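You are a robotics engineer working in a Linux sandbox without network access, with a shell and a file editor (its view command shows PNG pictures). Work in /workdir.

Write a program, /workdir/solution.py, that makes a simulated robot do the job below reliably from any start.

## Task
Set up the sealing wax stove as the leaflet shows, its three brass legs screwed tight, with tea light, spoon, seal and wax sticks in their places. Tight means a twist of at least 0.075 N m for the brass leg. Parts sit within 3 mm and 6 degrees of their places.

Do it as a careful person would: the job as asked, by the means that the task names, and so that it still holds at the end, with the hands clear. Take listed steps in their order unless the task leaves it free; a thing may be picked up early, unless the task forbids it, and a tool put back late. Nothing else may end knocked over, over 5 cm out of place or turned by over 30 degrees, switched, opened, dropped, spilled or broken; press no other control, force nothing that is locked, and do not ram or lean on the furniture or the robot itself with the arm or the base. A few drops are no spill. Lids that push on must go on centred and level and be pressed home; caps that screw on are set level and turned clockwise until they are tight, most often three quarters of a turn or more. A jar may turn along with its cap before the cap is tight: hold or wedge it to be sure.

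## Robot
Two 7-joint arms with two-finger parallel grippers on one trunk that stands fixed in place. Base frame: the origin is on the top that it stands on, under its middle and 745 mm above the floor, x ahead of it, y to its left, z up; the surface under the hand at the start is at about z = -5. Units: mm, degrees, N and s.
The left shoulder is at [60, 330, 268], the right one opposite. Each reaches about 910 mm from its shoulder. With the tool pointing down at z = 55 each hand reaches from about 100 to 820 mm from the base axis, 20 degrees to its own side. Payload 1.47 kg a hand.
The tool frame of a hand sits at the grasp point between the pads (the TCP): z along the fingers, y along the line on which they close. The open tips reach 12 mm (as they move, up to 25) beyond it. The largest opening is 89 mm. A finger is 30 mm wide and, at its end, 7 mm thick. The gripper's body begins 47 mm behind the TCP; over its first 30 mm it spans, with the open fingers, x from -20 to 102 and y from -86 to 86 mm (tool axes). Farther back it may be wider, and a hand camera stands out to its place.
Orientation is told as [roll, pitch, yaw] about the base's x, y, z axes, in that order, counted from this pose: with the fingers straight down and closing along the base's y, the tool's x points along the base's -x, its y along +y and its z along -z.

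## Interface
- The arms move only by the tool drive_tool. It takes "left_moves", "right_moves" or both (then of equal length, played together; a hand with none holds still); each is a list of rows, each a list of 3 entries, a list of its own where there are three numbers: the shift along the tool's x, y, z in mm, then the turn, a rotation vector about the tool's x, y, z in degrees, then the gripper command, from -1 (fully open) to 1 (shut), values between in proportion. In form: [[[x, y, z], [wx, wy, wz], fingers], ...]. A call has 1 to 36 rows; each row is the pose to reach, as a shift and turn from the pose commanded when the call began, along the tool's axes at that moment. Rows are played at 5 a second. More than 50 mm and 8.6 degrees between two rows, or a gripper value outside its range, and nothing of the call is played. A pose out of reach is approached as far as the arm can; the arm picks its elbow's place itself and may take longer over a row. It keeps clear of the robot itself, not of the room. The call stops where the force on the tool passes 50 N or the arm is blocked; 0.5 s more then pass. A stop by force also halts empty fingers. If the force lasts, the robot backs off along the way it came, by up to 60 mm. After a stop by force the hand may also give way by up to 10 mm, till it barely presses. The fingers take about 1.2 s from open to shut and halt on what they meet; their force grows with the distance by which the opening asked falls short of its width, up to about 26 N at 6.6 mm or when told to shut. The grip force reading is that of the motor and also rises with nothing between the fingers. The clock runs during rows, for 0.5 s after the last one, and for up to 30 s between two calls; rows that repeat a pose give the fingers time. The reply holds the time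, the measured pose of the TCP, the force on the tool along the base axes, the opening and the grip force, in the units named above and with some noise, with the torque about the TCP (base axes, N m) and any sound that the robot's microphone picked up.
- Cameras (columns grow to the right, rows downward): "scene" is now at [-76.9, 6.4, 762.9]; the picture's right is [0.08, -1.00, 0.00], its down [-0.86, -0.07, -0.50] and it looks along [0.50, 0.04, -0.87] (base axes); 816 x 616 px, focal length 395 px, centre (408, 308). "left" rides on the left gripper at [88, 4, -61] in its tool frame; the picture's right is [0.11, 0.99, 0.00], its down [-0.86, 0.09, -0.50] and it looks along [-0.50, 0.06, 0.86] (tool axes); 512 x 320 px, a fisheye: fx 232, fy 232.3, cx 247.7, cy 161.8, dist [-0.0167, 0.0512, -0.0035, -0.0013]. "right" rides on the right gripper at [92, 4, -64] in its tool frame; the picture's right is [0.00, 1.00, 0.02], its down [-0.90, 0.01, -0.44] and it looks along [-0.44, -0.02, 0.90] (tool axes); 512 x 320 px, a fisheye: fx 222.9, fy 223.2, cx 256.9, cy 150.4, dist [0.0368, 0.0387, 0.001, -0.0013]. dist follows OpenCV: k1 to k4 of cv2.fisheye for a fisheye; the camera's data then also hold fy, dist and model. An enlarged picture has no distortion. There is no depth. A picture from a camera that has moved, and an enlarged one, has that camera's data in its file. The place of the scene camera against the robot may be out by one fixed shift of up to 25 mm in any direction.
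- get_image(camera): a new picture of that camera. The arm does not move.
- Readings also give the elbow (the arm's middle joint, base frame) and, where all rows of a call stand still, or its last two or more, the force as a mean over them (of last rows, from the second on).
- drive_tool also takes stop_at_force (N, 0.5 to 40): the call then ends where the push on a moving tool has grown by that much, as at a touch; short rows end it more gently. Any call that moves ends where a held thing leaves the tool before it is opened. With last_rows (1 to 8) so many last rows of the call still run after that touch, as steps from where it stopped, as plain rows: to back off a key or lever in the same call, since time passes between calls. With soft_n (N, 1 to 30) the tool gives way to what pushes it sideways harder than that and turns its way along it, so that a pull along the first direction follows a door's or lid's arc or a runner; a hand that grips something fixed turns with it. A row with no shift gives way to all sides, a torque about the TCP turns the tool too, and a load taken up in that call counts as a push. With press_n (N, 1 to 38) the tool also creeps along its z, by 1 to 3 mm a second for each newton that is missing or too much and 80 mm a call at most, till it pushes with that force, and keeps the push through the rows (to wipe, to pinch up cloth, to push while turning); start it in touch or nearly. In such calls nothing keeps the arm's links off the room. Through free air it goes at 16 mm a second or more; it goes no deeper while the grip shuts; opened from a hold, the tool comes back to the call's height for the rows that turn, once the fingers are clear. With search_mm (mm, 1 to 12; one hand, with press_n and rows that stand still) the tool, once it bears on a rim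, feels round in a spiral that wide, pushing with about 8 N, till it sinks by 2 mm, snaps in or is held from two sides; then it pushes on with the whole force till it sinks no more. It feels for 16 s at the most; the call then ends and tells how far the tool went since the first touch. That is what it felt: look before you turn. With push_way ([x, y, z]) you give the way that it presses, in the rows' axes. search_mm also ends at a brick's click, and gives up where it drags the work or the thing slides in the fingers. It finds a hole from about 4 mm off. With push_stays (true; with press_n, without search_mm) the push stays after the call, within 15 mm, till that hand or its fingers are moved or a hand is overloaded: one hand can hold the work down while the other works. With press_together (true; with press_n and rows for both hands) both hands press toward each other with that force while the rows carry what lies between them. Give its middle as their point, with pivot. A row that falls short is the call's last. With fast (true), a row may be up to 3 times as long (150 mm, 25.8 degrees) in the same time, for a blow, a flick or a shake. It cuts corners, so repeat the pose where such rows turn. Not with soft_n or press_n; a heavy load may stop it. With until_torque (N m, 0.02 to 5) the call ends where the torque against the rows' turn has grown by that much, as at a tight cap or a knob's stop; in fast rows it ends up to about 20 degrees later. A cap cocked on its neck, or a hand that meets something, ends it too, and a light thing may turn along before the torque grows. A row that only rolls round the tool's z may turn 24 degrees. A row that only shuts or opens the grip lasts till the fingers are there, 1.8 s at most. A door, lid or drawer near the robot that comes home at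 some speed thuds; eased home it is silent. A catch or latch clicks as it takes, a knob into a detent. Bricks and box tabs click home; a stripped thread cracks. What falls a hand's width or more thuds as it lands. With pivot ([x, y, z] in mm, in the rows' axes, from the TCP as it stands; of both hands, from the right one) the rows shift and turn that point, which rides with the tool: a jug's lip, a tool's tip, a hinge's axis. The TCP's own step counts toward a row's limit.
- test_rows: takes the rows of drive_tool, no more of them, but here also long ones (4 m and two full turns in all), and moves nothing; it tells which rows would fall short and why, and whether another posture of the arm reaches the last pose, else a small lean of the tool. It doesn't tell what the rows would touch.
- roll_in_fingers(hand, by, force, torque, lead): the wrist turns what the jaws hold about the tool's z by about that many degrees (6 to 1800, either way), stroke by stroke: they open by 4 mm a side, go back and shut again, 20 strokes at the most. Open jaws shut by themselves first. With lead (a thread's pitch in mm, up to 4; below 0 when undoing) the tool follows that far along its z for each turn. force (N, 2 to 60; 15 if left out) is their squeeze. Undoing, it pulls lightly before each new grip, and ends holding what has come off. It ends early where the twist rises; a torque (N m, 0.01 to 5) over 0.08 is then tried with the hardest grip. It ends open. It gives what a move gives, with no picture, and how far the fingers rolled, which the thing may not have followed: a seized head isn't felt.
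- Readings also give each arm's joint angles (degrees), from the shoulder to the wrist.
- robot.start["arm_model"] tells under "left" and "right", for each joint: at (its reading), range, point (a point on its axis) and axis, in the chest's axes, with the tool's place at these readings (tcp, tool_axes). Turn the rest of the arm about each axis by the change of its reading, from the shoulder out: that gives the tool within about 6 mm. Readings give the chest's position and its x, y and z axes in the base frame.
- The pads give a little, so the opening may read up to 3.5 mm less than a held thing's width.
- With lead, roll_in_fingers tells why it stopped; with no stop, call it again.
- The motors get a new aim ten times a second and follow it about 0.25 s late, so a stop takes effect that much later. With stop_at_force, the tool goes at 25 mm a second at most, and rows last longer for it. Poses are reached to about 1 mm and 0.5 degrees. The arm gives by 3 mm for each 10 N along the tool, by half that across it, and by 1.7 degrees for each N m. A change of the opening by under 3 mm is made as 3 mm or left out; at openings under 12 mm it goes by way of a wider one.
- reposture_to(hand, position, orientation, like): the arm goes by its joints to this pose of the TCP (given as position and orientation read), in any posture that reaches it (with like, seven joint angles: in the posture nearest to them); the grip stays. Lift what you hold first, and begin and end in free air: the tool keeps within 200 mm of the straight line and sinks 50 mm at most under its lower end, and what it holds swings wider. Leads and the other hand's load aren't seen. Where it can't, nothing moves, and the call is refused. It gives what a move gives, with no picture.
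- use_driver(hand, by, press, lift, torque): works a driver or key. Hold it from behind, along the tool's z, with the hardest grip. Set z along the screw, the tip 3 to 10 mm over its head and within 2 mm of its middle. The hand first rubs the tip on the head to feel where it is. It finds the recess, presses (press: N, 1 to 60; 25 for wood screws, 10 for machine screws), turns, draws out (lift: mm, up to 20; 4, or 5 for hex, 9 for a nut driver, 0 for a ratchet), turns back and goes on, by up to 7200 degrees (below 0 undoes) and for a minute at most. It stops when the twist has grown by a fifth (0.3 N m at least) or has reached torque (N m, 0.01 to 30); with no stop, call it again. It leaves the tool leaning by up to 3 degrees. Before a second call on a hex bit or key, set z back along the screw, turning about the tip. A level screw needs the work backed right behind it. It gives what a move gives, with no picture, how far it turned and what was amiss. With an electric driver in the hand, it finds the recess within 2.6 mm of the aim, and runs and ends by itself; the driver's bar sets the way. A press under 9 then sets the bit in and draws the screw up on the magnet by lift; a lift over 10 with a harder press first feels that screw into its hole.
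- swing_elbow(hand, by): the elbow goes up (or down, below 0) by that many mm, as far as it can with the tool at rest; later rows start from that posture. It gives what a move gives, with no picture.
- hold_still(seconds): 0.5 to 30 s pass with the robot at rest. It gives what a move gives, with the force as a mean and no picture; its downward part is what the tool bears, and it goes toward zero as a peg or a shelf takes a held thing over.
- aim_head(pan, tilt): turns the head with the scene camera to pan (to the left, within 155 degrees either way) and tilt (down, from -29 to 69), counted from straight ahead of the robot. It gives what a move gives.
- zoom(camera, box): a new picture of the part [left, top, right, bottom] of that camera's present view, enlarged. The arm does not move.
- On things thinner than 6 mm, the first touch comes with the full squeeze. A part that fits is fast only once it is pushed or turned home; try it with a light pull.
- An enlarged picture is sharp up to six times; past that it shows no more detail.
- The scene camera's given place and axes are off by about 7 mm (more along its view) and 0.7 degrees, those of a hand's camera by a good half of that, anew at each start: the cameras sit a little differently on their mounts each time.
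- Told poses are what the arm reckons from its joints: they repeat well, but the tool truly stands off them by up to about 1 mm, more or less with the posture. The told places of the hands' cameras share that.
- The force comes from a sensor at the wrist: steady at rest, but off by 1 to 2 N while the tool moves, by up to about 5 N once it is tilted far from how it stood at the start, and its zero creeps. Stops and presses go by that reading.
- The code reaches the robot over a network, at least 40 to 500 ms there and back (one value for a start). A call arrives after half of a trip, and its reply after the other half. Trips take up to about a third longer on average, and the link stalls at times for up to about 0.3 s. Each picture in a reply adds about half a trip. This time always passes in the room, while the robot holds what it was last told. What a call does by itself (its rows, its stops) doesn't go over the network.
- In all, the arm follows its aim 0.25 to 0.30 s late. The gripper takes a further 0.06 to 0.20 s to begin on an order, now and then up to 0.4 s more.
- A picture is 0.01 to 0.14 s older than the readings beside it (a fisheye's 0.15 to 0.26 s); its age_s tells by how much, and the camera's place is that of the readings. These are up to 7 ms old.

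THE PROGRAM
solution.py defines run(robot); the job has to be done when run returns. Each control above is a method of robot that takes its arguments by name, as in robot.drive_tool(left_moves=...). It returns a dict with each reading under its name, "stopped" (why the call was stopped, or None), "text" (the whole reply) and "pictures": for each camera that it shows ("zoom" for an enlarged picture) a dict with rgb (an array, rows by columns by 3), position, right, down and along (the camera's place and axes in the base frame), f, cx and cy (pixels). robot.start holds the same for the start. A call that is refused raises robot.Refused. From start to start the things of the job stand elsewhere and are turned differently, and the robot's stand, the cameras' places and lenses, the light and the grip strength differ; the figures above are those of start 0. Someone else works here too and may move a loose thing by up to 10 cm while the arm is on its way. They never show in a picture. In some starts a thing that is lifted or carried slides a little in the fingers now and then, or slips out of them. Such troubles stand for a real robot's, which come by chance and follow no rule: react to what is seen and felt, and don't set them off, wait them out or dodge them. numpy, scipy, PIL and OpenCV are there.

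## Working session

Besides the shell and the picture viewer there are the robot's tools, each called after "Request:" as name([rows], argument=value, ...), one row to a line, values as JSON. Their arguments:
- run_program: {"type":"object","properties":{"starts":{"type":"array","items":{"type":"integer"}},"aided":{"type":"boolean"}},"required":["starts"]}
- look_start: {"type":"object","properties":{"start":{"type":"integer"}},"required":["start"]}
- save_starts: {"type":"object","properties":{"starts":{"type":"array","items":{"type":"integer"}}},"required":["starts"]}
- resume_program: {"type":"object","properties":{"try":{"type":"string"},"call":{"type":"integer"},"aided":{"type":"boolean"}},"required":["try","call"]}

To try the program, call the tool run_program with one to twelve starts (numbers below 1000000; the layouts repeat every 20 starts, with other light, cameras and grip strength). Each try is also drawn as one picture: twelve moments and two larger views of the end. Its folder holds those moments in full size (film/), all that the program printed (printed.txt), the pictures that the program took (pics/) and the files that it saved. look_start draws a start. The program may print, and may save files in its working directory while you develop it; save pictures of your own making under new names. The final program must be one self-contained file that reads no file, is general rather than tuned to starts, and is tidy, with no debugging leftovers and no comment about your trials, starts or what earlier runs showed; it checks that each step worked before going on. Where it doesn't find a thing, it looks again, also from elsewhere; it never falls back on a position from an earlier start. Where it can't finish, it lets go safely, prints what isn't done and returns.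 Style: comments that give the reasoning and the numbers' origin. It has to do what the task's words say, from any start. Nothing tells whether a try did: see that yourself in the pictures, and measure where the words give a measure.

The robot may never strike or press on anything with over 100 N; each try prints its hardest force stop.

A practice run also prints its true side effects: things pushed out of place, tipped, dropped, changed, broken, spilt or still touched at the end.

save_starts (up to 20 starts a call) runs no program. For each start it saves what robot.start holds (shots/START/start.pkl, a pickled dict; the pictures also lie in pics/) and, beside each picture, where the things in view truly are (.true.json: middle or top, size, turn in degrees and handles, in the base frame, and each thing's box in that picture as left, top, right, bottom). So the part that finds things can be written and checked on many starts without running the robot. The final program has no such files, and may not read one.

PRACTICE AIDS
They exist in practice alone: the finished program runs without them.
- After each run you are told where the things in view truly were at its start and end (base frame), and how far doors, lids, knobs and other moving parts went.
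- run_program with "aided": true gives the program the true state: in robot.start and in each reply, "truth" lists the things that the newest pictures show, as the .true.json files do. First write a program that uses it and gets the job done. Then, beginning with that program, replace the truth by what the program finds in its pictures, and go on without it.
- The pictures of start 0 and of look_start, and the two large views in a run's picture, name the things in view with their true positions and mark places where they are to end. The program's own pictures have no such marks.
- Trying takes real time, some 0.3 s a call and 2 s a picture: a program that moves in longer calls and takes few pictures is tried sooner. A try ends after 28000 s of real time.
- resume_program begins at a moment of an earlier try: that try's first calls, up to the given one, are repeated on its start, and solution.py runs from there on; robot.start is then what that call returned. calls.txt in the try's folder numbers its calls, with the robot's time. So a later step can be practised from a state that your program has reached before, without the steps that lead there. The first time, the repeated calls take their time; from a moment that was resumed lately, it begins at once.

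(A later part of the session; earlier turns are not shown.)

View /workdir/pics/m.png

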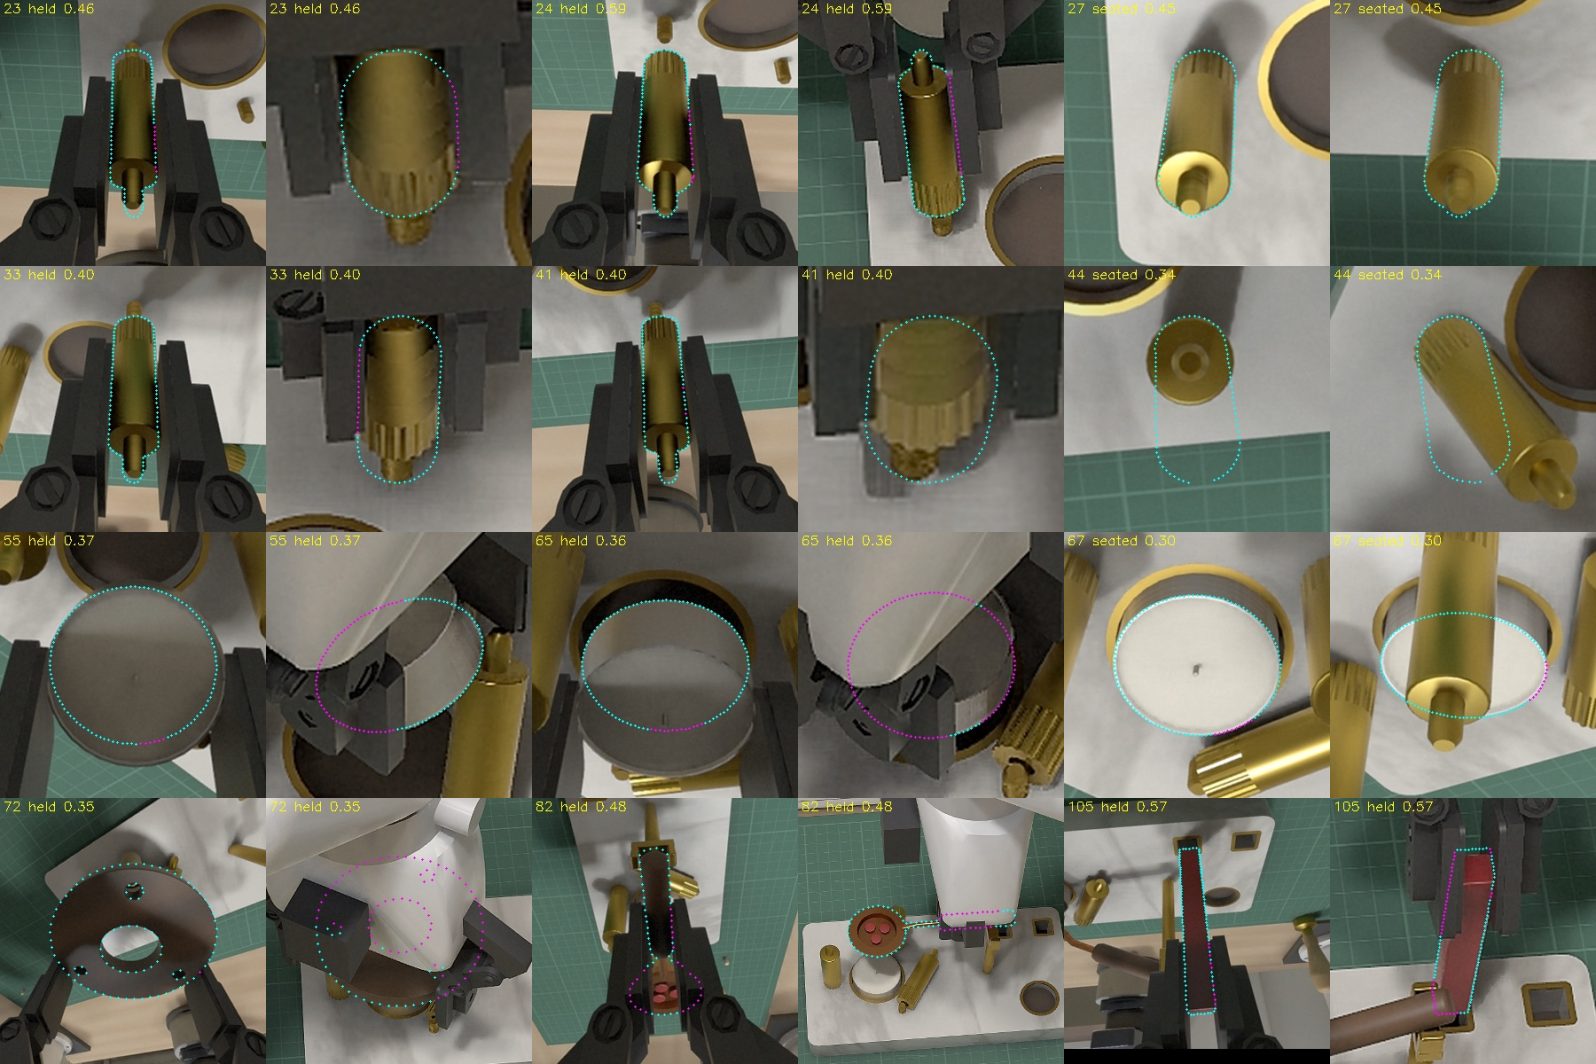

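```bash
cd /workdir; grep ' S$' runs/013_start1*/log.txt | grep -v 'changed by as much\|torque grew\|twist at\|it sank' | cut -c1-330; echo; sed -n '/^    239 /,/^    262 /p' runs/013_start113/log.txt | cut -c1-170; echo; sed -n '/^    724 /,/^    733 /p' runs/013_start113/log.txt | cut -c1-200;  sed -n '/^    815 /,/^    823 /p' runs/013_start113/log.txt | cut -c1-200
```

```text
runs/013_start113/log.txt:    635 drive l 1475.3 [284.6, -26.2, 83.1] [1.0, 35.3, -131.9] F [0.2, 0.0, -0.5] [0.03, -0.02, 0.0] w 37.3 23.7 q7 145.0  ['stops so far: 1, the hardest at 50 N', 'stopped in row 6 (left hand): the force on the tool passed its limit at 50 N (the readings are from after the stop); the commanded pose is
runs/013_start113/log.txt:    639 drive l 1479.0 [283.6, -27.0, 81.1] [1.3, 39.1, -130.6] F [-2.5, 1.3, 2.0] [0.05, -0.06, 0.04] w 37.3 23.2 q7 148.0  ['stops so far: 2, the hardest at 53 N', 'stopped in row 8 (left hand): the force on the tool passed its limit at 53 N (the readings are from after the stop); the commanded pose i
runs/013_start113/log.txt:    729 drive l 1633.4 [305.7, 309.7, 18.5] [0.3, 12.8, 87.2] F [-0.2, 0.2, -0.4] [-0.07, -0.02, 0.01] w 0.0 4.5 q7 -121.8  ['stops so far: 3, the hardest at 63 N', 'stopped in row 2 (left hand): the force on the tool passed its limit at 63 N (the readings are from after the stop); the commanded pose is
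runs/013_start113/log.txt:    819 drive l 1801.3 [371.1, 162.9, 27.9] [0.2, 0.0, 25.0] F [0.0, -2.5, 3.4] [-0.22, 0.02, -0.02] w 19.2 1.5 q7 -126.6  ['stops so far: 3, the hardest at 63 N', 'stopped in row 1 (left hand): the held thing left the tool; the commanded pose is now the measured one'] S

    239 roll_ l 628.0 [324.4, -25.4, 71.3] [-0.2, -0.3, 80.0] F [0.0, -0.1, -0.1] [0.03, -0.01, 0.01] w 22.7 0.0 q7 -37.6  ['fingers rolled: 1047.0', 'strokes: 8', 'stopp
    240 drive l 629.0 [324.4, -25.4, 71.3] [-0.2, -0.3, 80.0] F [0.0, 0.1, -0.1] [0.01, -0.01, 0.0] w 22.7 0.1 q7 -37.6   
    241 drive l 630.7 [324.4, -25.4, 71.3] [-0.2, -0.3, 80.1] F [-0.1, -0.1, -0.1] [0.02, -0.02, 0.04] w 14.9 24.9 q7 -37.6   
    242 drive l 631.7 [324.4, -25.4, 71.3] [-0.1, -0.3, 73.2] F [0.1, 0.1, 0.0] [0.02, 0.01, 0.13] w 14.9 24.4 q7 -44.3   
    243 drive l 632.9 [324.5, -25.2, 71.3] [0.0, -0.2, 66.2] F [0.0, 0.1, 0.1] [0.01, -0.01, 0.16] w 14.9 24.6 q7 -51.2   
    244 drive l 634.1 [324.6, -25.2, 71.3] [0.1, -0.3, 59.3] F [0.6, 2.6, 0.9] [0.05, 0.03, 0.12] w 14.9 24.9 q7 -57.8   
    245 drive l 635.3 [324.4, -25.6, 71.3] [0.1, -0.2, 52.1] F [-0.1, -0.2, 0.0] [0.05, -0.01, 0.15] w 14.9 24.6 q7 -64.6   
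    246 drive l 636.3 [324.4, -25.6, 71.4] [0.0, -0.2, 45.3] F [0.1, 0.1, 0.2] [0.01, 0.01, 0.16] w 14.9 24.7 q7 -71.0   
    247 drive l 637.6 [325.1, -25.0, 71.3] [0.0, -0.2, 38.1] F [0.7, 0.3, 0.1] [0.04, -0.01, 0.11] w 14.9 24.8 q7 -77.9   
    248 drive l 638.8 [324.6, -25.3, 71.2] [-0.1, -0.2, 31.5] F [0.6, -0.3, -0.1] [0.01, 0.03, 0.18] w 14.9 25.8 q7 -84.1   
    249 drive l 639.8 [325.0, -25.4, 71.2] [0.0, -0.3, 24.2] F [1.6, 0.5, 0.0] [0.02, -0.01, 0.13] w 14.9 24.9 q7 -91.1   
    250 drive l 641.2 [324.2, -25.2, 71.3] [-0.1, -0.3, 24.2] F [0.2, 0.1, -0.1] [0.01, 0.01, 0.01] w 30.8 0.0 q7 -91.0   
    251 drive l 643.4 [323.9, -25.9, 102.1] [-0.1, -0.3, 24.2] F [0.0, -0.1, 0.0] [0.03, -0.02, 0.01] w 30.8 0.1 q7 -95.4   
    252 drive l 649.6 [325.3, -25.9, 164.9] [-0.2, -0.1, -179.6] F [0.1, -0.1, 0.0] [0.04, 0.01, 0.01] w 30.8 0.0 q7 53.5   
    253 drive l 652.4 [336.1, -33.6, 175.0] [0.3, -0.2, -179.7] F [-0.1, 0.0, 0.1] [0.0, -0.02, 0.01] w 30.8 0.1 q7 53.4   
    254 drive l 655.0 [342.1, -36.1, 178.8] [0.3, -0.2, -179.7] F [0.0, 0.0, 0.0] [0.02, -0.01, 0.01] w 30.8 0.1 q7 53.5   
    255 drive l 657.4 [345.3, -37.2, 181.4] [0.3, -0.1, -179.7] F [0.1, 0.0, -0.2] [0.02, 0.0, 0.01] w 30.8 0.0 q7 53.6   
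    256 drive l 659.9 [347.4, -37.5, 181.9] [0.3, -0.2, -179.7] F [0.0, 0.1, -0.2] [0.0, -0.01, 0.01] w 30.8 0.0 q7 53.5   
    257 drive l 662.3 [348.2, -38.7, 182.1] [0.3, -0.2, -179.7] F [0.0, 0.1, -0.1] [0.0, 0.0, 0.02] w 30.8 0.0 q7 53.7   
    258 drive l 664.7 [348.3, -38.6, 182.1] [0.3, -0.2, -179.7] F [0.1, 0.1, 0.1] [-0.01, 0.01, 0.01] w 30.8 0.0 q7 53.7   
    259 drive l 667.1 [348.2, -38.6, 182.0] [0.3, -0.1, -179.7] F [0.0, 0.1, -0.2] [0.0, -0.01, 0.01] w 30.8 0.0 q7 53.7   
    260 drive l 669.5 [348.1, -38.6, 181.9] [0.3, -0.2, -179.7] F [0.1, 0.1, -0.1] [-0.01, 0.0, 0.01] w 30.8 0.1 q7 53.7   
    261 drive l 672.0 [348.2, -38.6, 181.9] [0.3, -0.2, -179.7] F [-0.1, 0.2, -0.1] [-0.02, -0.02, 0.01] w 30.8 0.0 q7 53.7   
    262 drive l 674.4 [348.1, -38.6, 181.9] [0.3, -0.2, -179.7] F [0.1, 0.2, -0.2] [-0.01, 0.01, 0.01] w 30.8 0.1 q7 53.7   

    724 drive l 1625.0 [301.6, 307.1, 43.9] [-0.7, 13.9, 86.8] F [0.1, 0.3, -0.2] [-0.06, 0.01, -0.02] w 88.8 0.0 q7 -118.2  ['stops so far: 2, the hardest at 53 N'] 
#726 [69] near stove ring 0.46 [300.2 277.9   6.9] tilt 14.0 err [ 0.2 -0.1 -0.1] tt 14
    727 drive l 1627.4 [301.6, 307.1, 44.0] [-0.7, 13.9, 86.8] F [0.0, 0.3, -0.3] [-0.07, 0.0, -0.01] w 88.8 0.0 q7 -118.2  ['stops so far: 2, the hardest at 53 N'] 
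    728 drive l 1630.0 [301.3, 307.2, 9.1] [-0.7, 13.9, 86.8] F [0.2, 0.1, -0.2] [-0.04, 0.04, -0.01] w 88.8 0.0 q7 -128.8  ['stops so far: 2, the hardest at 53 N'] 
    729 drive l 1633.4 [305.7, 309.7, 18.5] [0.3, 12.8, 87.2] F [-0.2, 0.2, -0.4] [-0.07, -0.02, 0.01] w 0.0 4.5 q7 -121.8  ['stops so far: 3, the hardest at 63 N', 'stopped in row 2 (left hand): the 
    730 drive l 1635.8 [305.5, 309.1, 18.8] [0.1, 12.9, 87.2] F [0.1, 0.2, -0.2] [-0.06, 0.02, -0.01] w 88.8 0.1 q7 -121.9  ['stops so far: 3, the hardest at 63 N'] 
    731 drive l 1638.0 [304.6, 309.6, 52.5] [0.1, 12.9, 87.2] F [-0.1, 0.2, -0.4] [-0.07, -0.01, 0.0] w 88.8 0.0 q7 -114.3  ['stops so far: 3, the hardest at 63 N'] 
    732 drive l 1639.6 [300.5, 317.2, 108.2] [-0.6, 14.0, 87.0] F [0.0, 0.1, -0.3] [-0.05, 0.0, -0.02] w 88.8 0.2 q7 -111.0  ['stops so far: 3, the hardest at 63 N'] 
#732 TROUBLE the fingers missed the stove ring
    734 repos l 1641.5 [287.8, 255.2, 118.4] [-0.1, 0.1, 89.8] F [0.1, 0.3, -0.3] [-0.05, 0.02, -0.01] w 88.8 0.0 q7 -71.4 dq 0 ['stops so far: 3, the hardest at 63 N'] 
    737 repos l 1645.4 [323.5, 265.4, 118.0] [0.1, -0.1, 179.8] F [0.0, 0.2, -0.3] [-0.04, -0.01, -0.01] w 88.8 0.1 q7 14.2 dq 0 ['stops so far: 3, the hardest at 63 N'] 
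#739 [70] locate stove ring 0.61 [303.7 246.3   8.2] tilt 0.3 err [-0.3  0.3  0.2] tt 0
#739 pick stove ring left [319.85 223.89  17.91] [ -0.08   0.26 -54.27] open 88.70 q [ 23.07 -25.27  -0.9  164.2   -0.7   41.33 148.5 ]
    740 drive l 1657.0 [323.4, 265.4, 118.0] [0.1, -0.1, 179.7] F [0.0, 0.1, -0.2] [-0.03, -0.01, -0.02] w 88.8 0.0 q7 14.1  ['stops so far: 3, the hardest at 63 N'] 
    741 repos l 1660.6 [320.0, 224.1, 100.7] [0.0, 0.3, -54.4] F [0.2, 0.1, -0.3] [-0.02, 0.04, -0.02] w 88.8 0.1 q7 147.7 dq 2 ['stops so far: 3, the hardest at 63 N'] 
    742 drive l 1664.0 [319.8, 224.1, 35.4] [0.0, 0.3, -54.5] F [0.1, 0.1, -0.1] [-0.02, 0.02, -0.02] w 88.8 0.1 q7 147.6  ['stops so far: 3, the hardest at 63 N'] 
#744 [71] near stove ring 0.57 [303.  246.4   8.2] tilt 0.3 err [-1.   0.4  0.2] tt 0
    745 drive l 1666.2 [318.8, 224.1, 35.6] [0.0, 0.3, -54.5] F [0.1, 0.1, -0.1] [-0.02, 0.03, -0.02] w 88.8 0.2 q7 147.7  ['stops so far: 3, the hardest at 63 N'] 
    746 drive l 1668.0 [318.7, 223.9, 18.0] [0.0, 0.3, -54.5] F [0.3, 0.1, -0.2] [-0.02, 0.05, -0.03] w 88.8 0.0 q7 147.9  ['stops so far: 3, the hardest at 63 N'] 
    747 drive l 1670.0 [319.0, 223.6, 18.2] [0.0, 0.3, -54.5] F [-0.2, -0.9, 2.2] [0.06, -0.01, -0.03] w 82.9 24.1 q7 147.9  ['stops so far: 3, the hardest at 63 N'] 
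    748 drive l 1671.7 [318.7, 224.0, 35.4] [0.0, 0.3, -54.5] F [0.2, -0.1, -0.7] [-0.01, 0.03, -0.03] w 82.9 23.6 q7 147.5  ['stops so far: 3, the hardest at 63 N'] 
    749 drive l 1673.5 [319.7, 223.9, 100.9] [0.0, 0.3, -54.5] F [0.2, 0.1, -0.8] [-0.03, 0.02, -0.02] w 82.9 23.5 q7 146.9  ['stops so far: 3, the hardest at 63 N'] 
#749 put stove ring True [271.31   4.6   84.5 ] [  0.     0.   150.43] open 88.70 q [ 59.83 -12.08  -2.72 138.36  -0.71  53.7   28.  ]
    750 repos l 1676.8 [270.9, 4.6, 178.6] [-0.1, 0.1, 150.5] F [0.6, 0.1, -0.7] [-0.02, 0.09, -0.02] w 82.9 23.7 q7 27.1 dq 5 ['stops so far: 3, the hardest at 63 N'] 
    751 drive l 1680.8 [271.2, 4.7, 98.8] [-0.1, 0.0, 150.6] F [0.2, 0.0, -0.6] [-0.01, 0.04, -0.02] w 82.9 24.2 q7 27.6  ['stops so far: 3, the hardest at 63 N'] 
#754 stray scene [-0.57 -0.22  0.  ]
#754 stray left [-0.49 -0.98  0.  ]
#754 [72] held stove ring 0.35 [295.   -9.9  88. ] tilt 0.9 err [-1.  -0.9 -1. ] tt 0
#754 grip change [ 0.33 -0.11  1.38] [ 0.07 -0.98  0.13] kept 0.31 slid 0.35
#754 line up 1.96 0.90
    755 drive l 1683.8 [271.2, 5.6, 99.7] [0.2, 0.7, 150.6] F [0.2, 0.0, -0.6] [0.0, 0.04, -0.02] w 82.9 23.6 q7 27.6  ['stops so far: 3, the hardest at 63 N'] 
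    756 drive l 1685.0 [271.4, 5.6, 100.6] [0.2, 0.7, 150.6] F [0.3, -0.1, -0.7] [0.01, 0.06, -0.02] w 82.9 24.2 q7 27.6  ['stops so far: 3, the hardest at 63 N'] 
#759 stray scene [-0.57 -0.22  0.  ]
#759 stray left [-0.5  -0.46 -0.  ]
#759 [73] held stove ring 0.37 [295.3  -8.7  89.9] tilt 0.3 err [-0.7 -0.7 -1.1] tt 0
#759 grip change [ 0.04  0.16 -0.25] [ 0.03 -0.01 -0.  ] kept 0.37 slid 0.36
#759 line up 0.39 0.31
    760 drive l 1688.0 [271.1, 5.7, 99.4] [0.2, 0.7, 150.6] F [0.4, -0.1, -0.7] [0.02, 0.06, -0.02] w 82.9 23.8 q7 27.6  ['stops so far: 3, the hardest at 63 N'] 
    761 drive l 1689.2 [271.4, 4.8, 100.5] [0.2, 0.7, 150.6] F [0.1, -0.1, -0.7] [0.01, 0.03, -0.03] w 82.9 24.1 q7 27.6  ['stops so far: 3, the hardest at 63 N'] 
    762 drive l 1692.5 [271.6, 5.3, 85.1] [0.1, 0.7, 150.6] F [0.0, 0.1, 0.5] [0.03, 0.04, -0.02] w 82.9 23.6 q7 27.8  ['stops so far: 3, the hardest at 63 N', "stopped in row 14 (left hand): the forc
    763 drive l 1693.7 [271.6, 5.2, 85.0] [-0.1, 0.9, 150.7] F [-0.2, 0.2, 0.3] [-0.02, 0.03, -0.03] w 82.9 23.6 q7 28.4  ['stops so far: 3, the hardest at 63 N', "stopped in row 3 (left hand): the fo
#763 short of seat -0.14
    764 drive l 1695.1 [271.6, 5.3, 84.9] [-0.1, 0.9, 150.7] F [0.5, 0.0, -0.4] [-0.01, 0.07, -0.03] w 88.8 0.0 q7 28.4  ['stops so far: 3, the hardest at 63 N'] 
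    765 drive l 1697.1 [271.8, 4.9, 115.2] [0.0, 1.0, 150.7] F [0.2, -0.1, -0.3] [0.02, 0.04, -0.02] w 88.8 0.0 q7 27.9  ['stops so far: 3, the hardest at 63 N'] 
    766 drive l 1698.9 [271.3, 5.0, 178.8] [0.0, 0.0, 150.2] F [0.1, 0.0, -0.4] [-0.01, 0.02, -0.03] w 88.8 0.1 q7 26.3  ['stops so far: 3, the hardest at 63 N'] 
    767 drive l 1701.3 [309.4, -33.9, 190.8] [0.0, 0.0, 150.2] F [0.2, 0.0, -0.2] [-0.01, 0.04, -0.03] w 88.8 0.1 q7 25.6  ['stops so far: 3, the hardest at 63 N'] 
    770 repos l 1705.0 [317.6, 2.6, 190.9] [0.3, -0.1, -120.0] F [0.2, -0.1, -0.3] [0.0, 0.03, -0.03] w 88.8 0.1 q7 111.0 dq 5 ['stops so far: 3, the hardest at 63 N'] 
#772 [74] seated stove ring 0.18 [292.3 -10.4  78.3] tilt 5.4 err [-3.7 -2.4  9.3] tt 35
#772 seated? [-2.91 -1.37  3.65] 5.44
    774 repos l 1707.6 [317.6, 4.9, 186.2] [0.2, 0.0, -120.0] F [0.3, -0.1, -0.1] [0.01, 0.05, -0.02] w 88.8 0.0 q7 110.7 dq 7 ['stops so far: 3, the hardest at 63 N'] 
    777 repos l 1712.5 [299.5, 9.4, 186.9] [-0.1, 0.2, 105.0] F [0.2, 0.0, -0.2] [-0.01, 0.02, -0.03] w 88.8 0.0 q7 -21.8 dq 3 ['stops so far: 3, the hardest at 63 N'] 
    778 repos l 1715.9 [281.2, 13.9, 186.4] [-0.1, -0.1, -29.9] F [0.2, 0.0, -0.2] [-0.01, 0.04, -0.03] w 88.8 0.1 q7 -154.7 dq 1 ['stops so far: 3, the hardest at 63 N'] 
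#780 [75] locate stove ring 0.52 [296.2  -8.1  68.9] tilt 34.4 err [ 0.2 -0.1 -0.1] tt 35
#780 pick stove ring left [310.98   0.65  92.57] [ -0.33 -34.42  30.35] open 88.70 q [ 63.57  -2.59   8.63 131.62 -37.33  64.46 -57.  ]
    781 drive l 1725.5 [281.2, 14.0, 186.3] [-0.1, -0.1, -29.8] F [0.3, 0.0, -0.2] [-0.01, 0.04, -0.03] w 88.8 0.0 q7 -154.6  ['stops so far: 3, the hardest at 63 N'] 
    782 drive l 1729.9 [282.5, 10.9, 175.3] [12.2, -12.7, -1.3] F [0.2, 0.0, -0.2] [0.01, 0.02, -0.01] w 88.8 0.1 q7 -106.5  ['stops so far: 3, the hardest at 63 N'] 
    783 drive l 1734.8 [291.3, -10.5, 180.1] [-0.3, -34.5, 30.2] F [0.4, 0.1, -0.2] [0.0, 0.01, -0.01] w 88.8 0.1 q7 -57.3  ['stops so far: 3, the hardest at 63 N'] 
    784 drive l 1738.0 [311.1, 1.3, 122.8] [-0.3, -34.5, 30.2] F [0.3, 0.0, -0.1] [0.02, -0.01, 0.0] w 88.8 0.0 q7 -51.8  ['stops so far: 3, the hardest at 63 N'] 
#786 [76] near stove ring 0.65 [296.   -8.6  68.9] tilt 34.4 err [-0.  -0.6 -0.1] tt 35
    787 drive l 1740.3 [310.8, 0.1, 122.8] [-0.3, -34.5, 30.2] F [0.3, 0.0, -0.2] [0.01, -0.01, -0.01] w 88.8 0.1 q7 -51.8  ['stops so far: 3, the hardest at 63 N'] 
    788 drive l 1742.7 [311.2, 0.6, 91.9] [-0.2, -34.5, 30.2] F [0.3, 0.1, -0.3] [0.0, -0.01, -0.01] w 88.8 0.0 q7 -47.3  ['stops so far: 3, the hardest at 63 N'] 
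    789 drive l 1744.7 [310.9, 0.4, 92.1] [-0.2, -34.5, 30.1] F [0.1, 0.0, -0.1] [0.01, -0.02, 0.0] w 83.2 24.4 q7 -47.4  ['stops so far: 3, the hardest at 63 N'] 
    790 drive l 1746.9 [310.6, 0.1, 122.9] [-0.2, -34.5, 30.2] F [0.3, -0.1, -0.7] [0.03, -0.02, 0.0] w 83.2 24.5 q7 -51.8  ['stops so far: 3, the hardest at 63 N'] 
    791 drive l 1748.7 [291.0, -10.1, 181.0] [-0.2, -34.5, 30.2] F [0.3, 0.1, -0.6] [0.01, -0.02, -0.01] w 83.2 24.5 q7 -57.4  ['stops so far: 3, the hardest at 63 N'] 
#791 put stove ring False [348.63 125.69  17.74] [  0.   0. -80.] open 88.70 q [ 36.93  -5.16  -1.66 152.15  -0.29  33.02 135.5 ]
    792 repos l 1753.0 [85.2, -36.8, 343.9] [0.0, -0.1, -171.4] F [0.2, 0.0, -0.7] [-0.01, 0.05, -0.03] w 82.9 24.3 q7 94.8 dq 1 ['stops so far: 3, the hardest at 63 N'] 
    793 repos l 1754.3 [251.5, -10.6, 200.4] [0.1, 0.1, -125.9] F [-0.2, 0.0, -0.9] [-0.02, -0.02, -0.02] w 82.9 23.9 q7 114.6 dq 2 ['stops so far: 3, the hardest at 63 N'] 
    794 drive l 1759.3 [348.3, 126.5, 72.0] [0.1, 0.0, -80.0] F [0.2, -0.1, -0.5] [0.0, 0.02, -0.03] w 82.9 24.6 q7 136.3  ['stops so far: 3, the hardest at 63 N'] 
    795 drive l 1762.2 [348.6, 125.8, 23.6] [0.1, -0.1, -80.0] F [0.2, 0.0, -0.6] [-0.02, 0.03, -0.03] w 82.9 24.8 q7 134.4  ['stops so far: 3, the hardest at 63 N'] 
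#798 [77] held stove ring 0.59 [343.8 152.8  14. ] tilt 0.6 err [-0.2 -0.2 -0. ] tt 1
#798 grip change [-0.05 -0.09 -0.21] [-0.16 -0.49 -0.04] kept 0.59 slid 0.58
#798 line up 0.09 0.65
    799 drive l 1765.2 [348.7, 125.7, 23.4] [-0.3, 0.5, -80.0] F [0.2, -0.1, -0.5] [-0.01, 0.02, -0.03] w 82.9 24.6 q7 134.8  ['stops so far: 3, the hardest at 63 N'] 
    800 drive l 1767.1 [348.8, 125.8, 18.1] [-0.2, 0.5, -80.0] F [0.3, -0.2, -0.1] [0.0, 0.0, -0.04] w 82.9 24.9 q7 134.6  ['stops so far: 3, the hardest at 63 N', "stopped in row 6 (left hand): the f
    801 drive l 1768.4 [349.2, 125.5, 18.1] [-0.2, 0.5, -80.0] F [0.3, 0.0, 0.0] [-0.04, 0.03, -0.04] w 82.9 23.9 q7 134.5  ['stops so far: 3, the hardest at 63 N', "stopped in row 4 (left hand): the 
    802 drive l 1769.8 [348.3, 125.5, 18.2] [-0.2, 0.5, -80.0] F [0.3, 0.1, -0.2] [-0.02, 0.04, -0.03] w 88.8 0.1 q7 134.6  ['stops so far: 3, the hardest at 63 N'] 
    803 drive l 1771.6 [348.4, 126.0, 38.8] [-0.2, 0.5, -80.0] F [0.2, -0.1, -0.3] [0.01, 0.02, -0.03] w 88.8 0.1 q7 135.5  ['stops so far: 3, the hardest at 63 N'] 
    804 drive l 1773.0 [347.7, 126.4, 72.4] [0.2, -0.1, -80.0] F [0.2, -0.1, -0.3] [0.0, 0.04, -0.03] w 88.8 0.1 q7 136.3  ['stops so far: 3, the hardest at 63 N'] 
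< truncated lines 109-274 >
...0.03] w 10.8 24.7 q7 157.4  ['stops so far: 3, the hardest at 63 N'] 
    1058 drive r 2159.5 [284.7, -44.1, 190.5] [-5.6, 22.4, 91.3] F [0.4, 0.8, 0.2] [-0.13, 0.02, -0.01] w 10.8 24.9 q7 155.0  ['stops so far: 3, the hardest at 63 N'] 
#1058 put spoon True [295.71 -69.75 107.04] [-0.    0.   90.43] open 26.96 q [ 48.04 -21.47  -0.15 142.5   -0.08  58.98 137.5 ]
    1059 repos r 2160.7 [295.5, -69.3, 202.6] [0.1, -0.3, 90.4] F [0.5, 1.1, -0.2] [-0.18, 0.05, 0.03] w 10.8 24.9 q7 136.4 dq 2 ['stops so far: 3, the hardest at 63 N'] 
    1060 drive r 2164.7 [295.4, -69.8, 123.6] [0.1, -0.2, 90.4] F [0.5, 0.8, -0.1] [-0.14, 0.06, 0.03] w 10.8 24.9 q7 136.3  ['stops so far: 3, the hardest at 63 N'] 
#1063 stray scene [-0.77 -0.2  -0.  ]
#1063 stray right [-0.66 -0.1  -0.  ]
#1063 [96] held spoon 0.48 [294.8 -48.5  97.2] tilt 0.3 err [-1.2 -0.5 -0.8] tt 1
#1063 grip change [ 0.24 -0.15 -0.17] [-0.02 -0.11 -0.1 ] kept 0.48 slid 0.50
#1063 line up 0.78 0.33
    1064 drive r 2167.6 [295.5, -69.7, 123.8] [0.1, -0.2, 90.4] F [0.5, 0.9, -0.1] [-0.15, 0.05, 0.03] w 10.8 24.9 q7 136.3  ['stops so far: 3, the hardest at 63 N'] 
    1065 drive r 2168.8 [296.9, -69.0, 123.8] [0.1, -0.2, 90.4] F [0.4, 1.0, -0.2] [-0.16, 0.04, 0.03] w 10.8 24.7 q7 136.2  ['stops so far: 3, the hardest at 63 N'] 
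    1066 drive r 2172.3 [296.6, -69.1, 106.0] [0.1, -0.2, 90.4] F [0.4, 1.3, 0.9] [-0.2, 0.06, 0.03] w 10.8 24.9 q7 136.3  ['stops so far: 3, the hardest at 63 N', "stopped in row 15 (right hand): the
    1067 drive r 2173.5 [296.6, -69.0, 106.0] [0.1, -0.1, 90.4] F [-0.1, 0.7, 2.8] [-0.25, 0.07, 0.02] w 10.8 25.7 q7 136.4  ['stops so far: 3, the hardest at 63 N'] 
#1067 short of seat -0.91
    1068 drive r 2174.9 [296.5, -69.4, 104.3] [0.1, -0.1, 90.4] F [0.5, 1.0, 0.5] [-0.16, 0.06, 0.03] w 26.5 0.1 q7 136.4  ['stops so far: 3, the hardest at 63 N'] 
    1069 drive r 2177.2 [296.0, -69.8, 136.3] [0.1, -0.1, 90.4] F [0.8, 1.1, 0.1] [-0.18, 0.1, 0.02] w 26.5 0.0 q7 136.2  ['stops so far: 3, the hardest at 63 N'] 
    1070 drive r 2179.0 [296.1, -69.5, 203.2] [0.1, -0.1, 90.4] F [0.8, 0.6, 0.2] [-0.1, 0.1, 0.02] w 26.5 0.1 q7 135.8  ['stops so far: 3, the hardest at 63 N'] 
    1071 repos r 2179.9 [299.6, -64.7, 201.7] [0.2, 0.0, 89.9] F [0.5, 0.9, 0.0] [-0.14, 0.05, 0.02] w 26.5 0.1 q7 136.4 dq 2 ['stops so far: 3, the hardest at 63 N'] 
    1074 repos r 2184.3 [293.6, -62.5, 201.9] [0.1, 0.0, -149.9] F [0.5, 0.7, 0.2] [-0.12, 0.06, 0.02] w 26.5 0.0 q7 17.5 dq 1 ['stops so far: 3, the hardest at 63 N'] 
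    1075 repos r 2187.4 [288.2, -60.2, 201.6] [0.1, 0.1, -30.0] F [0.1, 0.9, 0.0] [-0.14, -0.01, 0.02] w 26.5 0.1 q7 -100.9 dq 0 ['stops so far: 3, the hardest at 63 N'] 
#1077 [97] seated spoon 0.19 [296.2 -47.   79.6] tilt 2.4 err [ 0.2  2.  17.6] tt 23
#1077 seated? [ 0.61  1.32 -0.48] 2.37
    1079 repos r 2190.7 [220.2, -141.9, 222.7] [0.0, 0.0, -59.7] F [0.5, 0.8, 0.6] [-0.12, 0.05, 0.02] w 26.5 0.1 q7 -72.4 dq 0 ['stops so far: 3, the hardest at 63 N'] 
    1080 repos r 2192.1 [164.4, -207.9, 198.0] [0.0, 0.0, -90.1] F [0.7, 1.0, 0.2] [-0.16, 0.08, 0.03] w 26.5 0.1 q7 -44.0 dq 0 ['stops so far: 3, the hardest at 63 N'] 
    1083 repos r 2196.3 [202.0, -255.2, 197.6] [-0.1, -0.3, 149.9] F [0.6, 0.5, 0.1] [-0.08, 0.07, 0.03] w 26.5 0.0 q7 57.9 dq 1 ['stops so far: 3, the hardest at 63 N'] 
#1085 [98] locate seal 0.50 [ 165.2 -238.9   42. ] tilt 0.1 err [0.2 0.1 0. ] tt 0
#1085 TROUBLE no hand can take the seal
#1086 gone spoon
    1087 repos r 2212.5 [293.5, -273.4, 281.7] [0.3, -0.2, 135.9] F [0.5, 0.6, 0.3] [-0.1, 0.05, 0.03] w 26.5 0.0 q7 58.2 dq 0 ['stops so far: 3, the hardest at 63 N'] 
    1088 repos r 2214.6 [410.8, -329.3, 325.5] [-0.1, -0.1, 122.2] F [0.7, 0.9, 0.1] [-0.14, 0.08, 0.02] w 26.5 0.1 q7 57.6 dq 0 ['stops so far: 3, the hardest at 63 N'] 
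#1094 [99] found spoon 0.65 [310.  -52.5  37.7] tilt 2.0 err [ 14.   -3.5 -24.3] tt 23
    1095 repos r 2218.6 [291.0, -267.6, 287.8] [-0.1, -0.1, 135.9] F [1.1, 0.6, -0.2] [-0.1, 0.14, 0.02] w 26.5 0.1 q7 58.9 dq 0 ['stops so far: 3, the hardest at 63 N'] 
    1096 repos r 2220.7 [198.5, -252.0, 210.6] [0.1, -0.1, 149.9] F [0.4, 1.2, 0.0] [-0.18, 0.03, 0.03] w 26.5 0.0 q7 58.9 dq 1 ['stops so far: 3, the hardest at 63 N'] 
    1099 repos r 2224.8 [160.3, -204.1, 210.0] [0.0, -0.1, -89.8] F [0.9, 0.5, 0.1] [-0.08, 0.11, 0.02] w 26.5 0.1 q7 -39.4 dq 0 ['stops so far: 3, the hardest at 63 N'] 
#1101 [100] locate seal 0.52 [ 164.9 -238.8   42. ] tilt 0.0 err [-0.1  0.2  0. ] tt 0
#1101 TROUBLE no hand can take the seal
    1103 repos r 2240.9 [160.4, -204.2, 210.1] [0.0, -0.1, -90.0] F [0.9, 0.5, 0.1] [-0.07, 0.11, 0.02] w 26.5 0.1 q7 -39.4 dq 2 ['stops so far: 3, the hardest at 63 N'] 
    1106 repos r 2245.0 [197.8, -251.3, 209.8] [0.0, -0.2, 149.9] F [0.3, 0.9, 0.2] [-0.14, 0.03, 0.02] w 26.5 0.0 q7 61.2 dq 1 ['stops so far: 3, the hardest at 63 N'] 
#1108 [101] locate seal 0.50 [ 165.1 -238.7   42. ] tilt 0.1 err [0.1 0.3 0. ] tt 0
#1108 TROUBLE no hand can take the seal
    1110 repos r 2261.9 [197.8, -251.4, 209.8] [0.0, -0.1, 150.1] F [0.5, 0.8, 0.1] [-0.12, 0.05, 0.02] w 26.5 0.0 q7 59.6 dq 0 ['stops so far: 3, the hardest at 63 N'] 
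    1113 repos r 2266.0 [160.3, -204.4, 210.5] [-0.2, -0.1, -89.9] F [0.7, 0.7, 0.4] [-0.1, 0.09, 0.02] w 26.5 0.1 q7 -40.4 dq 0 ['stops so far: 3, the hardest at 63 N'] 
#1115 [102] locate seal 0.49 [ 165.1 -238.8   42. ] tilt 0.0 err [0.1 0.2 0. ] tt 0
#1115 TROUBLE no hand can take the seal
    1117 repos r 2283.7 [240.6, -292.6, 159.8] [0.0, -0.1, -149.9] F [0.5, 0.8, -0.2] [-0.11, 0.05, 0.03] w 26.5 0.1 q7 -15.7 dq 0 ['stops so far: 3, the hardest at 63 N'] 
    1120 repos r 2288.1 [241.9, -304.6, 159.6] [0.0, -0.1, 89.8] F [0.6, 1.1, 0.3] [-0.17, 0.07, 0.03] w 26.5 0.0 q7 103.1 dq 0 ['stops so far: 3, the hardest at 63 N'] 
#1122 [103] locate red wax stick 0.65 [ 237.  -299.9   42.8] tilt 1.1 err [-1.   0.1 -0.2] tt 0
#1122 pick red wax stick right [ 237.86 -293.58   84.41] [ -0.96 -25.61 -92.09] open 26.96 q [ 40.89 -43.69  -1.16 161.29 -18.98  81.5  -41.5 ]
    1123 drive r 2297.3 [241.9, -304.5, 159.6] [0.0, 0.0, 89.9] F [0.6, 0.9, 0.2] [-0.14, 0.08, 0.03] w 26.5 0.0 q7 103.0  ['stops so far: 3, the hardest at 63 N'] 
    1124 repos r 2300.9 [240.7, -276.5, 178.9] [-0.8, -25.7, -92.4] F [0.7, 0.7, 0.4] [-0.09, 0.04, -0.02] w 26.5 0.0 q7 -41.0 dq 0 ['stops so far: 3, the hardest at 63 N'] 
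    1125 drive r 2304.3 [238.2, -293.4, 117.7] [-0.8, -25.7, -92.3] F [0.5, 1.0, 0.1] [-0.14, 0.02, -0.01] w 26.5 0.1 q7 -39.3  ['stops so far: 3, the hardest at 63 N'] 
#1127 [104] near red wax stick 0.68 [ 237.6 -299.7   42.8] tilt 1.1 err [-0.4  0.3 -0.2] tt 0
    1128 drive r 2306.5 [239.4, -293.6, 117.9] [-0.8, -25.7, -92.4] F [0.7, 1.0, 0.1] [-0.15, 0.05, -0.02] w 26.5 0.0 q7 -39.3  ['stops so far: 3, the hardest at 63 N'] 
    1129 drive r 2309.1 [238.6, -293.2, 85.0] [-0.8, -25.7, -92.3] F [0.7, 0.9, 0.1] [-0.15, 0.05, -0.03] w 26.5 0.0 q7 -36.5  ['stops so far: 3, the hardest at 63 N'] 
    1130 drive r 2310.6 [238.6, -293.1, 85.0] [-0.8, -25.7, -92.3] F [0.6, 1.0, 0.0] [-0.13, 0.04, -0.02] w 10.8 24.9 q7 -36.5  ['stops so far: 3, the hardest at 63 N'] 
    1131 drive r 2312.8 [239.2, -293.1, 117.4] [-0.7, -25.7, -92.3] F [0.2, 0.8, 0.0] [-0.12, -0.02, 0.0] w 10.8 25.2 q7 -39.4  ['stops so far: 3, the hardest at 63 N'] 
    1132 drive r 2314.6 [240.2, -276.1, 178.5] [-1.1, -25.5, -92.1] F [0.6, 0.7, 0.2] [-0.1, 0.03, -0.02] w 10.8 25.2 q7 -41.7  ['stops so far: 3, the hardest at 63 N'] 
#1132 put red wax stick True [ 337.81 -112.28   92.35] [   0.    -25.   -179.57] open 26.96 q [ 26.31  -2.56   3.79 125.1   12.43  79.75  25.  ]
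    1133 drive r 2319.5 [276.9, -196.7, 196.1] [0.3, -21.1, -135.9] F [0.4, 0.6, 0.5] [-0.09, -0.02, 0.02] w 10.8 24.8 q7 -8.6  ['stops so far: 3, the hardest at 63 N'] 
    1134 drive r 2324.5 [338.3, -112.5, 191.3] [-0.1, -24.8, -179.3] F [0.4, 0.7, 0.3] [-0.1, -0.01, 0.05] w 10.8 24.7 q7 24.8  ['stops so far: 3, the hardest at 63 N'] 
    1135 drive r 2328.5 [338.5, -112.5, 112.5] [0.0, -24.9, -179.8] F [0.6, 0.5, 0.1] [-0.07, 0.03, 0.03] w 10.8 25.1 q7 22.7  ['stops so far: 3, the hardest at 63 N'] 
#1138 stray scene [-0.69 -0.22  0.  ]
#1138 stray right [-0.44 -0.47  0.  ]
#1138 [105] held red wax stick 0.57 [ 331.9 -113.    70.6] tilt 0.2 err [-0.1 -0.  -0.4] tt 2
#1138 grip change [-0.25  0.05  0.45] [-0.05  0.08  0.07] kept 0.57 slid 0.59
#1138 line up 0.72 0.34
    1139 drive r 2331.6 [338.5, -111.5, 112.5] [0.0, -24.9, -179.8] F [0.6, 0.4, 0.0] [-0.06, 0.04, 0.03] w 10.8 24.9 q7 22.8  ['stops so far: 3, the hardest at 63 N'] 
    1140 drive r 2332.8 [339.5, -111.5, 112.3] [0.0, -24.9, -179.8] F [0.6, 0.5, 0.2] [-0.07, 0.02, 0.04] w 10.8 24.8 q7 22.8  ['stops so far: 3, the hardest at 63 N'] 
    1141 drive r 2334.9 [339.1, -111.5, 105.6] [0.0, -25.0, -179.8] F [0.4, 0.5, 0.8] [-0.09, 0.08, 0.04] w 10.8 25.4 q7 22.6  ['stops so far: 3, the hardest at 63 N', "stopped in row 8 (right hand): 
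    1142 drive r 2336.1 [339.0, -111.5, 105.3] [0.0, -25.0, -179.8] F [0.2, 0.8, 0.1] [-0.12, 0.04, 0.06] w 10.8 25.0 q7 22.6  ['stops so far: 3, the hardest at 63 N', "stopped in row 3 (right hand): 
#1142 short of seat 12.66
    1143 drive r 2354.5 [339.6, -113.4, 91.7] [-0.3, -24.5, -179.9] F [2.9, 1.1, 6.1] [-0.08, -0.08, 0.04] w 10.8 24.9 q7 22.1  ['the right tool went since the first touch: [0.3, -1.3, -0.2]', 'stops 
#1143 short of seat after search -0.94
    1144 drive r 2356.4 [339.4, -113.4, 91.7] [-0.2, -24.5, -179.9] F [0.6, 0.8, 0.3] [-0.12, 0.03, 0.05] w 26.7 0.1 q7 22.1  ['stops so far: 3, the hardest at 63 N'] 
    1145 drive r 2358.6 [337.1, -115.0, 123.5] [-0.3, -25.0, -179.4] F [0.6, 0.6, 0.3] [-0.09, 0.03, 0.03] w 26.7 0.1 q7 22.5  ['stops so far: 3, the hardest at 63 N'] 
    1146 drive r 2360.4 [336.1, -113.0, 188.0] [0.1, -25.3, -179.1] F [0.7, 0.8, 0.3] [-0.12, 0.04, 0.06] w 26.7 0.0 q7 24.6  ['stops so far: 3, the hardest at 63 N'] 
    1147 repos r 2361.7 [338.3, -108.5, 207.2] [0.0, 0.0, 179.8] F [0.4, 0.6, 0.3] [-0.09, 0.03, 0.02] w 26.7 0.0 q7 39.8 dq 1 ['stops so far: 3, the hardest at 63 N'] 
    1150 repos r 2366.1 [333.9, -119.7, 206.7] [-0.1, 0.0, 59.8] F [0.5, 0.9, 0.2] [-0.14, 0.05, 0.02] w 26.7 0.0 q7 156.6 dq 3 ['stops so far: 3, the hardest at 63 N'] 
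#1152 [106] seated red wax stick 0.68 [ 332.5 -112.6   49.3] tilt 0.3 err [ 0.5  0.4 -0.7] tt 0
#1152 seated? [ 0.58 -0.28 -1.38] 0.67
    1154 repos r 2369.2 [284.2, -278.5, 222.0] [-2.6, 2.1, 70.8] F [0.3, 1.0, 0.3] [-0.16, 0.04, 0.02] w 26.7 0.1 q7 138.5 dq 2 ['stops so far: 3, the hardest at 63 N'] 
    1155 repos r 2370.6 [220.5, -336.0, 159.2] [0.0, -0.2, 90.0] F [0.6, 0.7, -0.1] [-0.11, 0.07, 0.02] w 26.7 0.0 q7 119.5 dq 5 ['stops so far: 3, the hardest at 63 N'] 
    1158 repos r 2375.6 [243.1, -309.1, 212.2] [0.0, 0.0, -149.8] F [0.2, 0.8, 0.1] [-0.13, 0.01, 0.02] w 26.7 0.0 q7 -25.3 dq 0 ['stops so far: 3, the hardest at 63 N'] 
#1160 [107] locate blue wax stick 0.75 [ 215.6 -330.7   42.7] tilt 0.1 err [-0.4  0.3 -0.3] tt 0
#1160 pick blue wax stick right [ 221.56 -330.42   84.39] [   0.11  -25.02 -178.5 ] open 26.96 q [ -3.16 -34.21   3.55 154.47   0.97  84.7   -2.5 ]
    1161 drive r 2383.9 [243.0, -309.1, 212.1] [0.0, 0.0, -149.8] F [0.1, 0.8, 0.1] [-0.13, -0.01, 0.02] w 26.7 0.0 q7 -25.3  ['stops so far: 3, the hardest at 63 N'] 
    1162 repos r 2385.3 [239.0, -330.0, 178.5] [-0.1, -25.0, -178.4] F [0.5, 0.5, 0.2] [-0.07, 0.02, 0.03] w 26.7 0.1 q7 -2.6 dq 0 ['stops so far: 3, the hardest at 63 N'] 
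    1163 drive r 2388.7 [221.4, -330.1, 117.1] [-0.1, -24.9, -178.3] F [0.4, 0.4, 0.3] [-0.06, 0.0, 0.03] w 26.7 0.1 q7 -2.6  ['stops so far: 3, the hardest at 63 N'] 
#1165 [108] near blue wax stick 0.75 [ 214.6 -330.6   42.7] tilt 0.1 err [-1.4  0.4 -0.3] tt 0
    1166 drive r 2390.9 [220.4, -330.3, 117.1] [-0.1, -24.9, -178.3] F [0.6, 0.3, 0.3] [-0.04, 0.03, 0.02] w 26.7 0.1 q7 -2.5  ['stops so far: 3, the hardest at 63 N'] 
    1167 drive r 2393.5 [220.6, -330.1, 84.6] [-0.1, -24.9, -178.3] F [0.5, 0.5, 0.5] [-0.07, 0.0, 0.03] w 26.7 0.1 q7 -2.3  ['stops so far: 3, the hardest at 63 N'] 
    1168 drive r 2395.1 [220.6, -330.1, 84.6] [-0.1, -24.9, -178.3] F [0.6, 0.4, 0.4] [-0.06, 0.02, 0.03] w 11.1 25.3 q7 -2.3  ['stops so far: 3, the hardest at 63 N'] 
    1169 drive r 2397.3 [220.9, -330.1, 116.9] [-0.1, -24.9, -178.3] F [0.6, 0.4, -0.1] [-0.06, 0.05, 0.02] w 11.1 25.1 q7 -2.5  ['stops so far: 3, the hardest at 63 N'] 
    1170 drive r 2399.2 [238.7, -330.2, 178.5] [-0.1, -24.9, -178.3] F [0.7, 0.7, 0.1] [-0.1, 0.06, 0.05] w 11.1 24.7 q7 -2.6  ['stops so far: 3, the hardest at 63 N'] 
#1170 put blue wax stick True [ 332.19 -152.11   92.35] [ -0.   -25.    90.43] open 26.96 q [ 19.63 -33.49   0.38 157.42  30.86  51.52  91.  ]
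    1171 repos r 2401.9 [332.7, -151.9, 191.8] [0.0, -24.9, 90.4] F [0.3, 0.5, -0.3] [-0.05, 0.05, 0.05] w 11.1 25.4 q7 91.3 dq 0 ['stops so far: 3, the hardest at 63 N'] 
    1172 drive r 2405.8 [332.5, -152.5, 112.0] [0.0, -24.8, 90.4] F [0.6, 0.7, -0.3] [-0.07, 0.08, 0.07] w 11.1 25.0 q7 80.1  ['stops so far: 3, the hardest at 63 N'] 
#1175 stray scene [-0.67 -0.26  0.  ]
#1175 stray right [-0.67 -0.04  0.  ]
#1175 [109] held blue wax stick 0.59 [ 331.9 -147.5   70.5] tilt 0.1 err [-1.1  0.5 -0.5] tt 0
#1175 grip change [ 0.82 -0.06 -0.22] [-0.06 -0.05  0.13] kept 0.59 slid 0.61
#1175 line up 1.39 0.17
    1176 drive r 2408.8 [332.8, -151.5, 112.4] [0.0, -24.9, 90.4] F [0.7, 0.6, -0.1] [-0.08, 0.1, 0.08] w 11.1 25.4 q7 80.2  ['stops so far: 3, the hardest at 63 N'] 
    1177 drive r 2410.0 [332.8, -150.4, 113.3] [0.0, -24.9, 90.4] F [0.7, 0.7, 0.0] [-0.09, 0.1, 0.08] w 11.1 24.6 q7 80.4  ['stops so far: 3, the hardest at 63 N'] 
    1178 drive r 2414.0 [333.2, -151.2, 91.3] [0.1, -24.9, 90.4] F [-0.9, 0.4, 3.7] [-0.13, 0.15, 0.06] w 11.1 24.8 q7 75.5  ['stops so far: 3, the hardest at 63 N'] 
#1178 short of seat -1.20
    1179 drive r 2415.8 [333.1, -151.2, 91.3] [0.0, -24.9, 90.4] F [0.7, 0.8, -0.1] [-0.1, 0.1, 0.07] w 26.7 0.0 q7 75.5  ['stops so far: 3, the hardest at 63 N'] 
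    1180 drive r 2418.1 [332.8, -151.3, 125.2] [0.0, -24.9, 90.4] F [0.5, 0.8, 0.1] [-0.11, 0.06, 0.05] w 26.7 0.0 q7 82.5  ['stops so far: 3, the hardest at 63 N'] 
    1181 drive r 2419.9 [332.5, -152.4, 192.0] [0.0, -24.9, 90.4] F [0.5, 1.0, 0.1] [-0.13, 0.07, 0.06] w 26.7 0.1 q7 90.8  ['stops so far: 3, the hardest at 63 N'] 
    1182 repos r 2421.4 [337.3, -151.5, 207.0] [0.0, 0.2, 90.1] F [0.3, 0.7, 0.0] [-0.11, 0.02, 0.02] w 26.7 0.0 q7 121.2 dq 2 ['stops so far: 3, the hardest at 63 N'] 
    1185 repos r 2425.7 [335.6, -139.8, 207.3] [0.1, 0.0, -150.0] F [0.3, 0.6, 0.2] [-0.11, 0.03, 0.02] w 26.7 0.1 q7 4.4 dq 1 ['stops so far: 3, the hardest at 63 N'] 
#1187 [110] seated blue wax stick 0.73 [ 333.2 -146.4   49.3] tilt 0.3 err [ 0.2 -0.4 -0.7] tt 0
#1187 seated? [ 1.01 -0.2  -1.42] 2.01
#1187 END [np.True_, False, np.True_, np.True_, np.False_, np.False_, False, np.True_, np.True_] cpu 384.70
```

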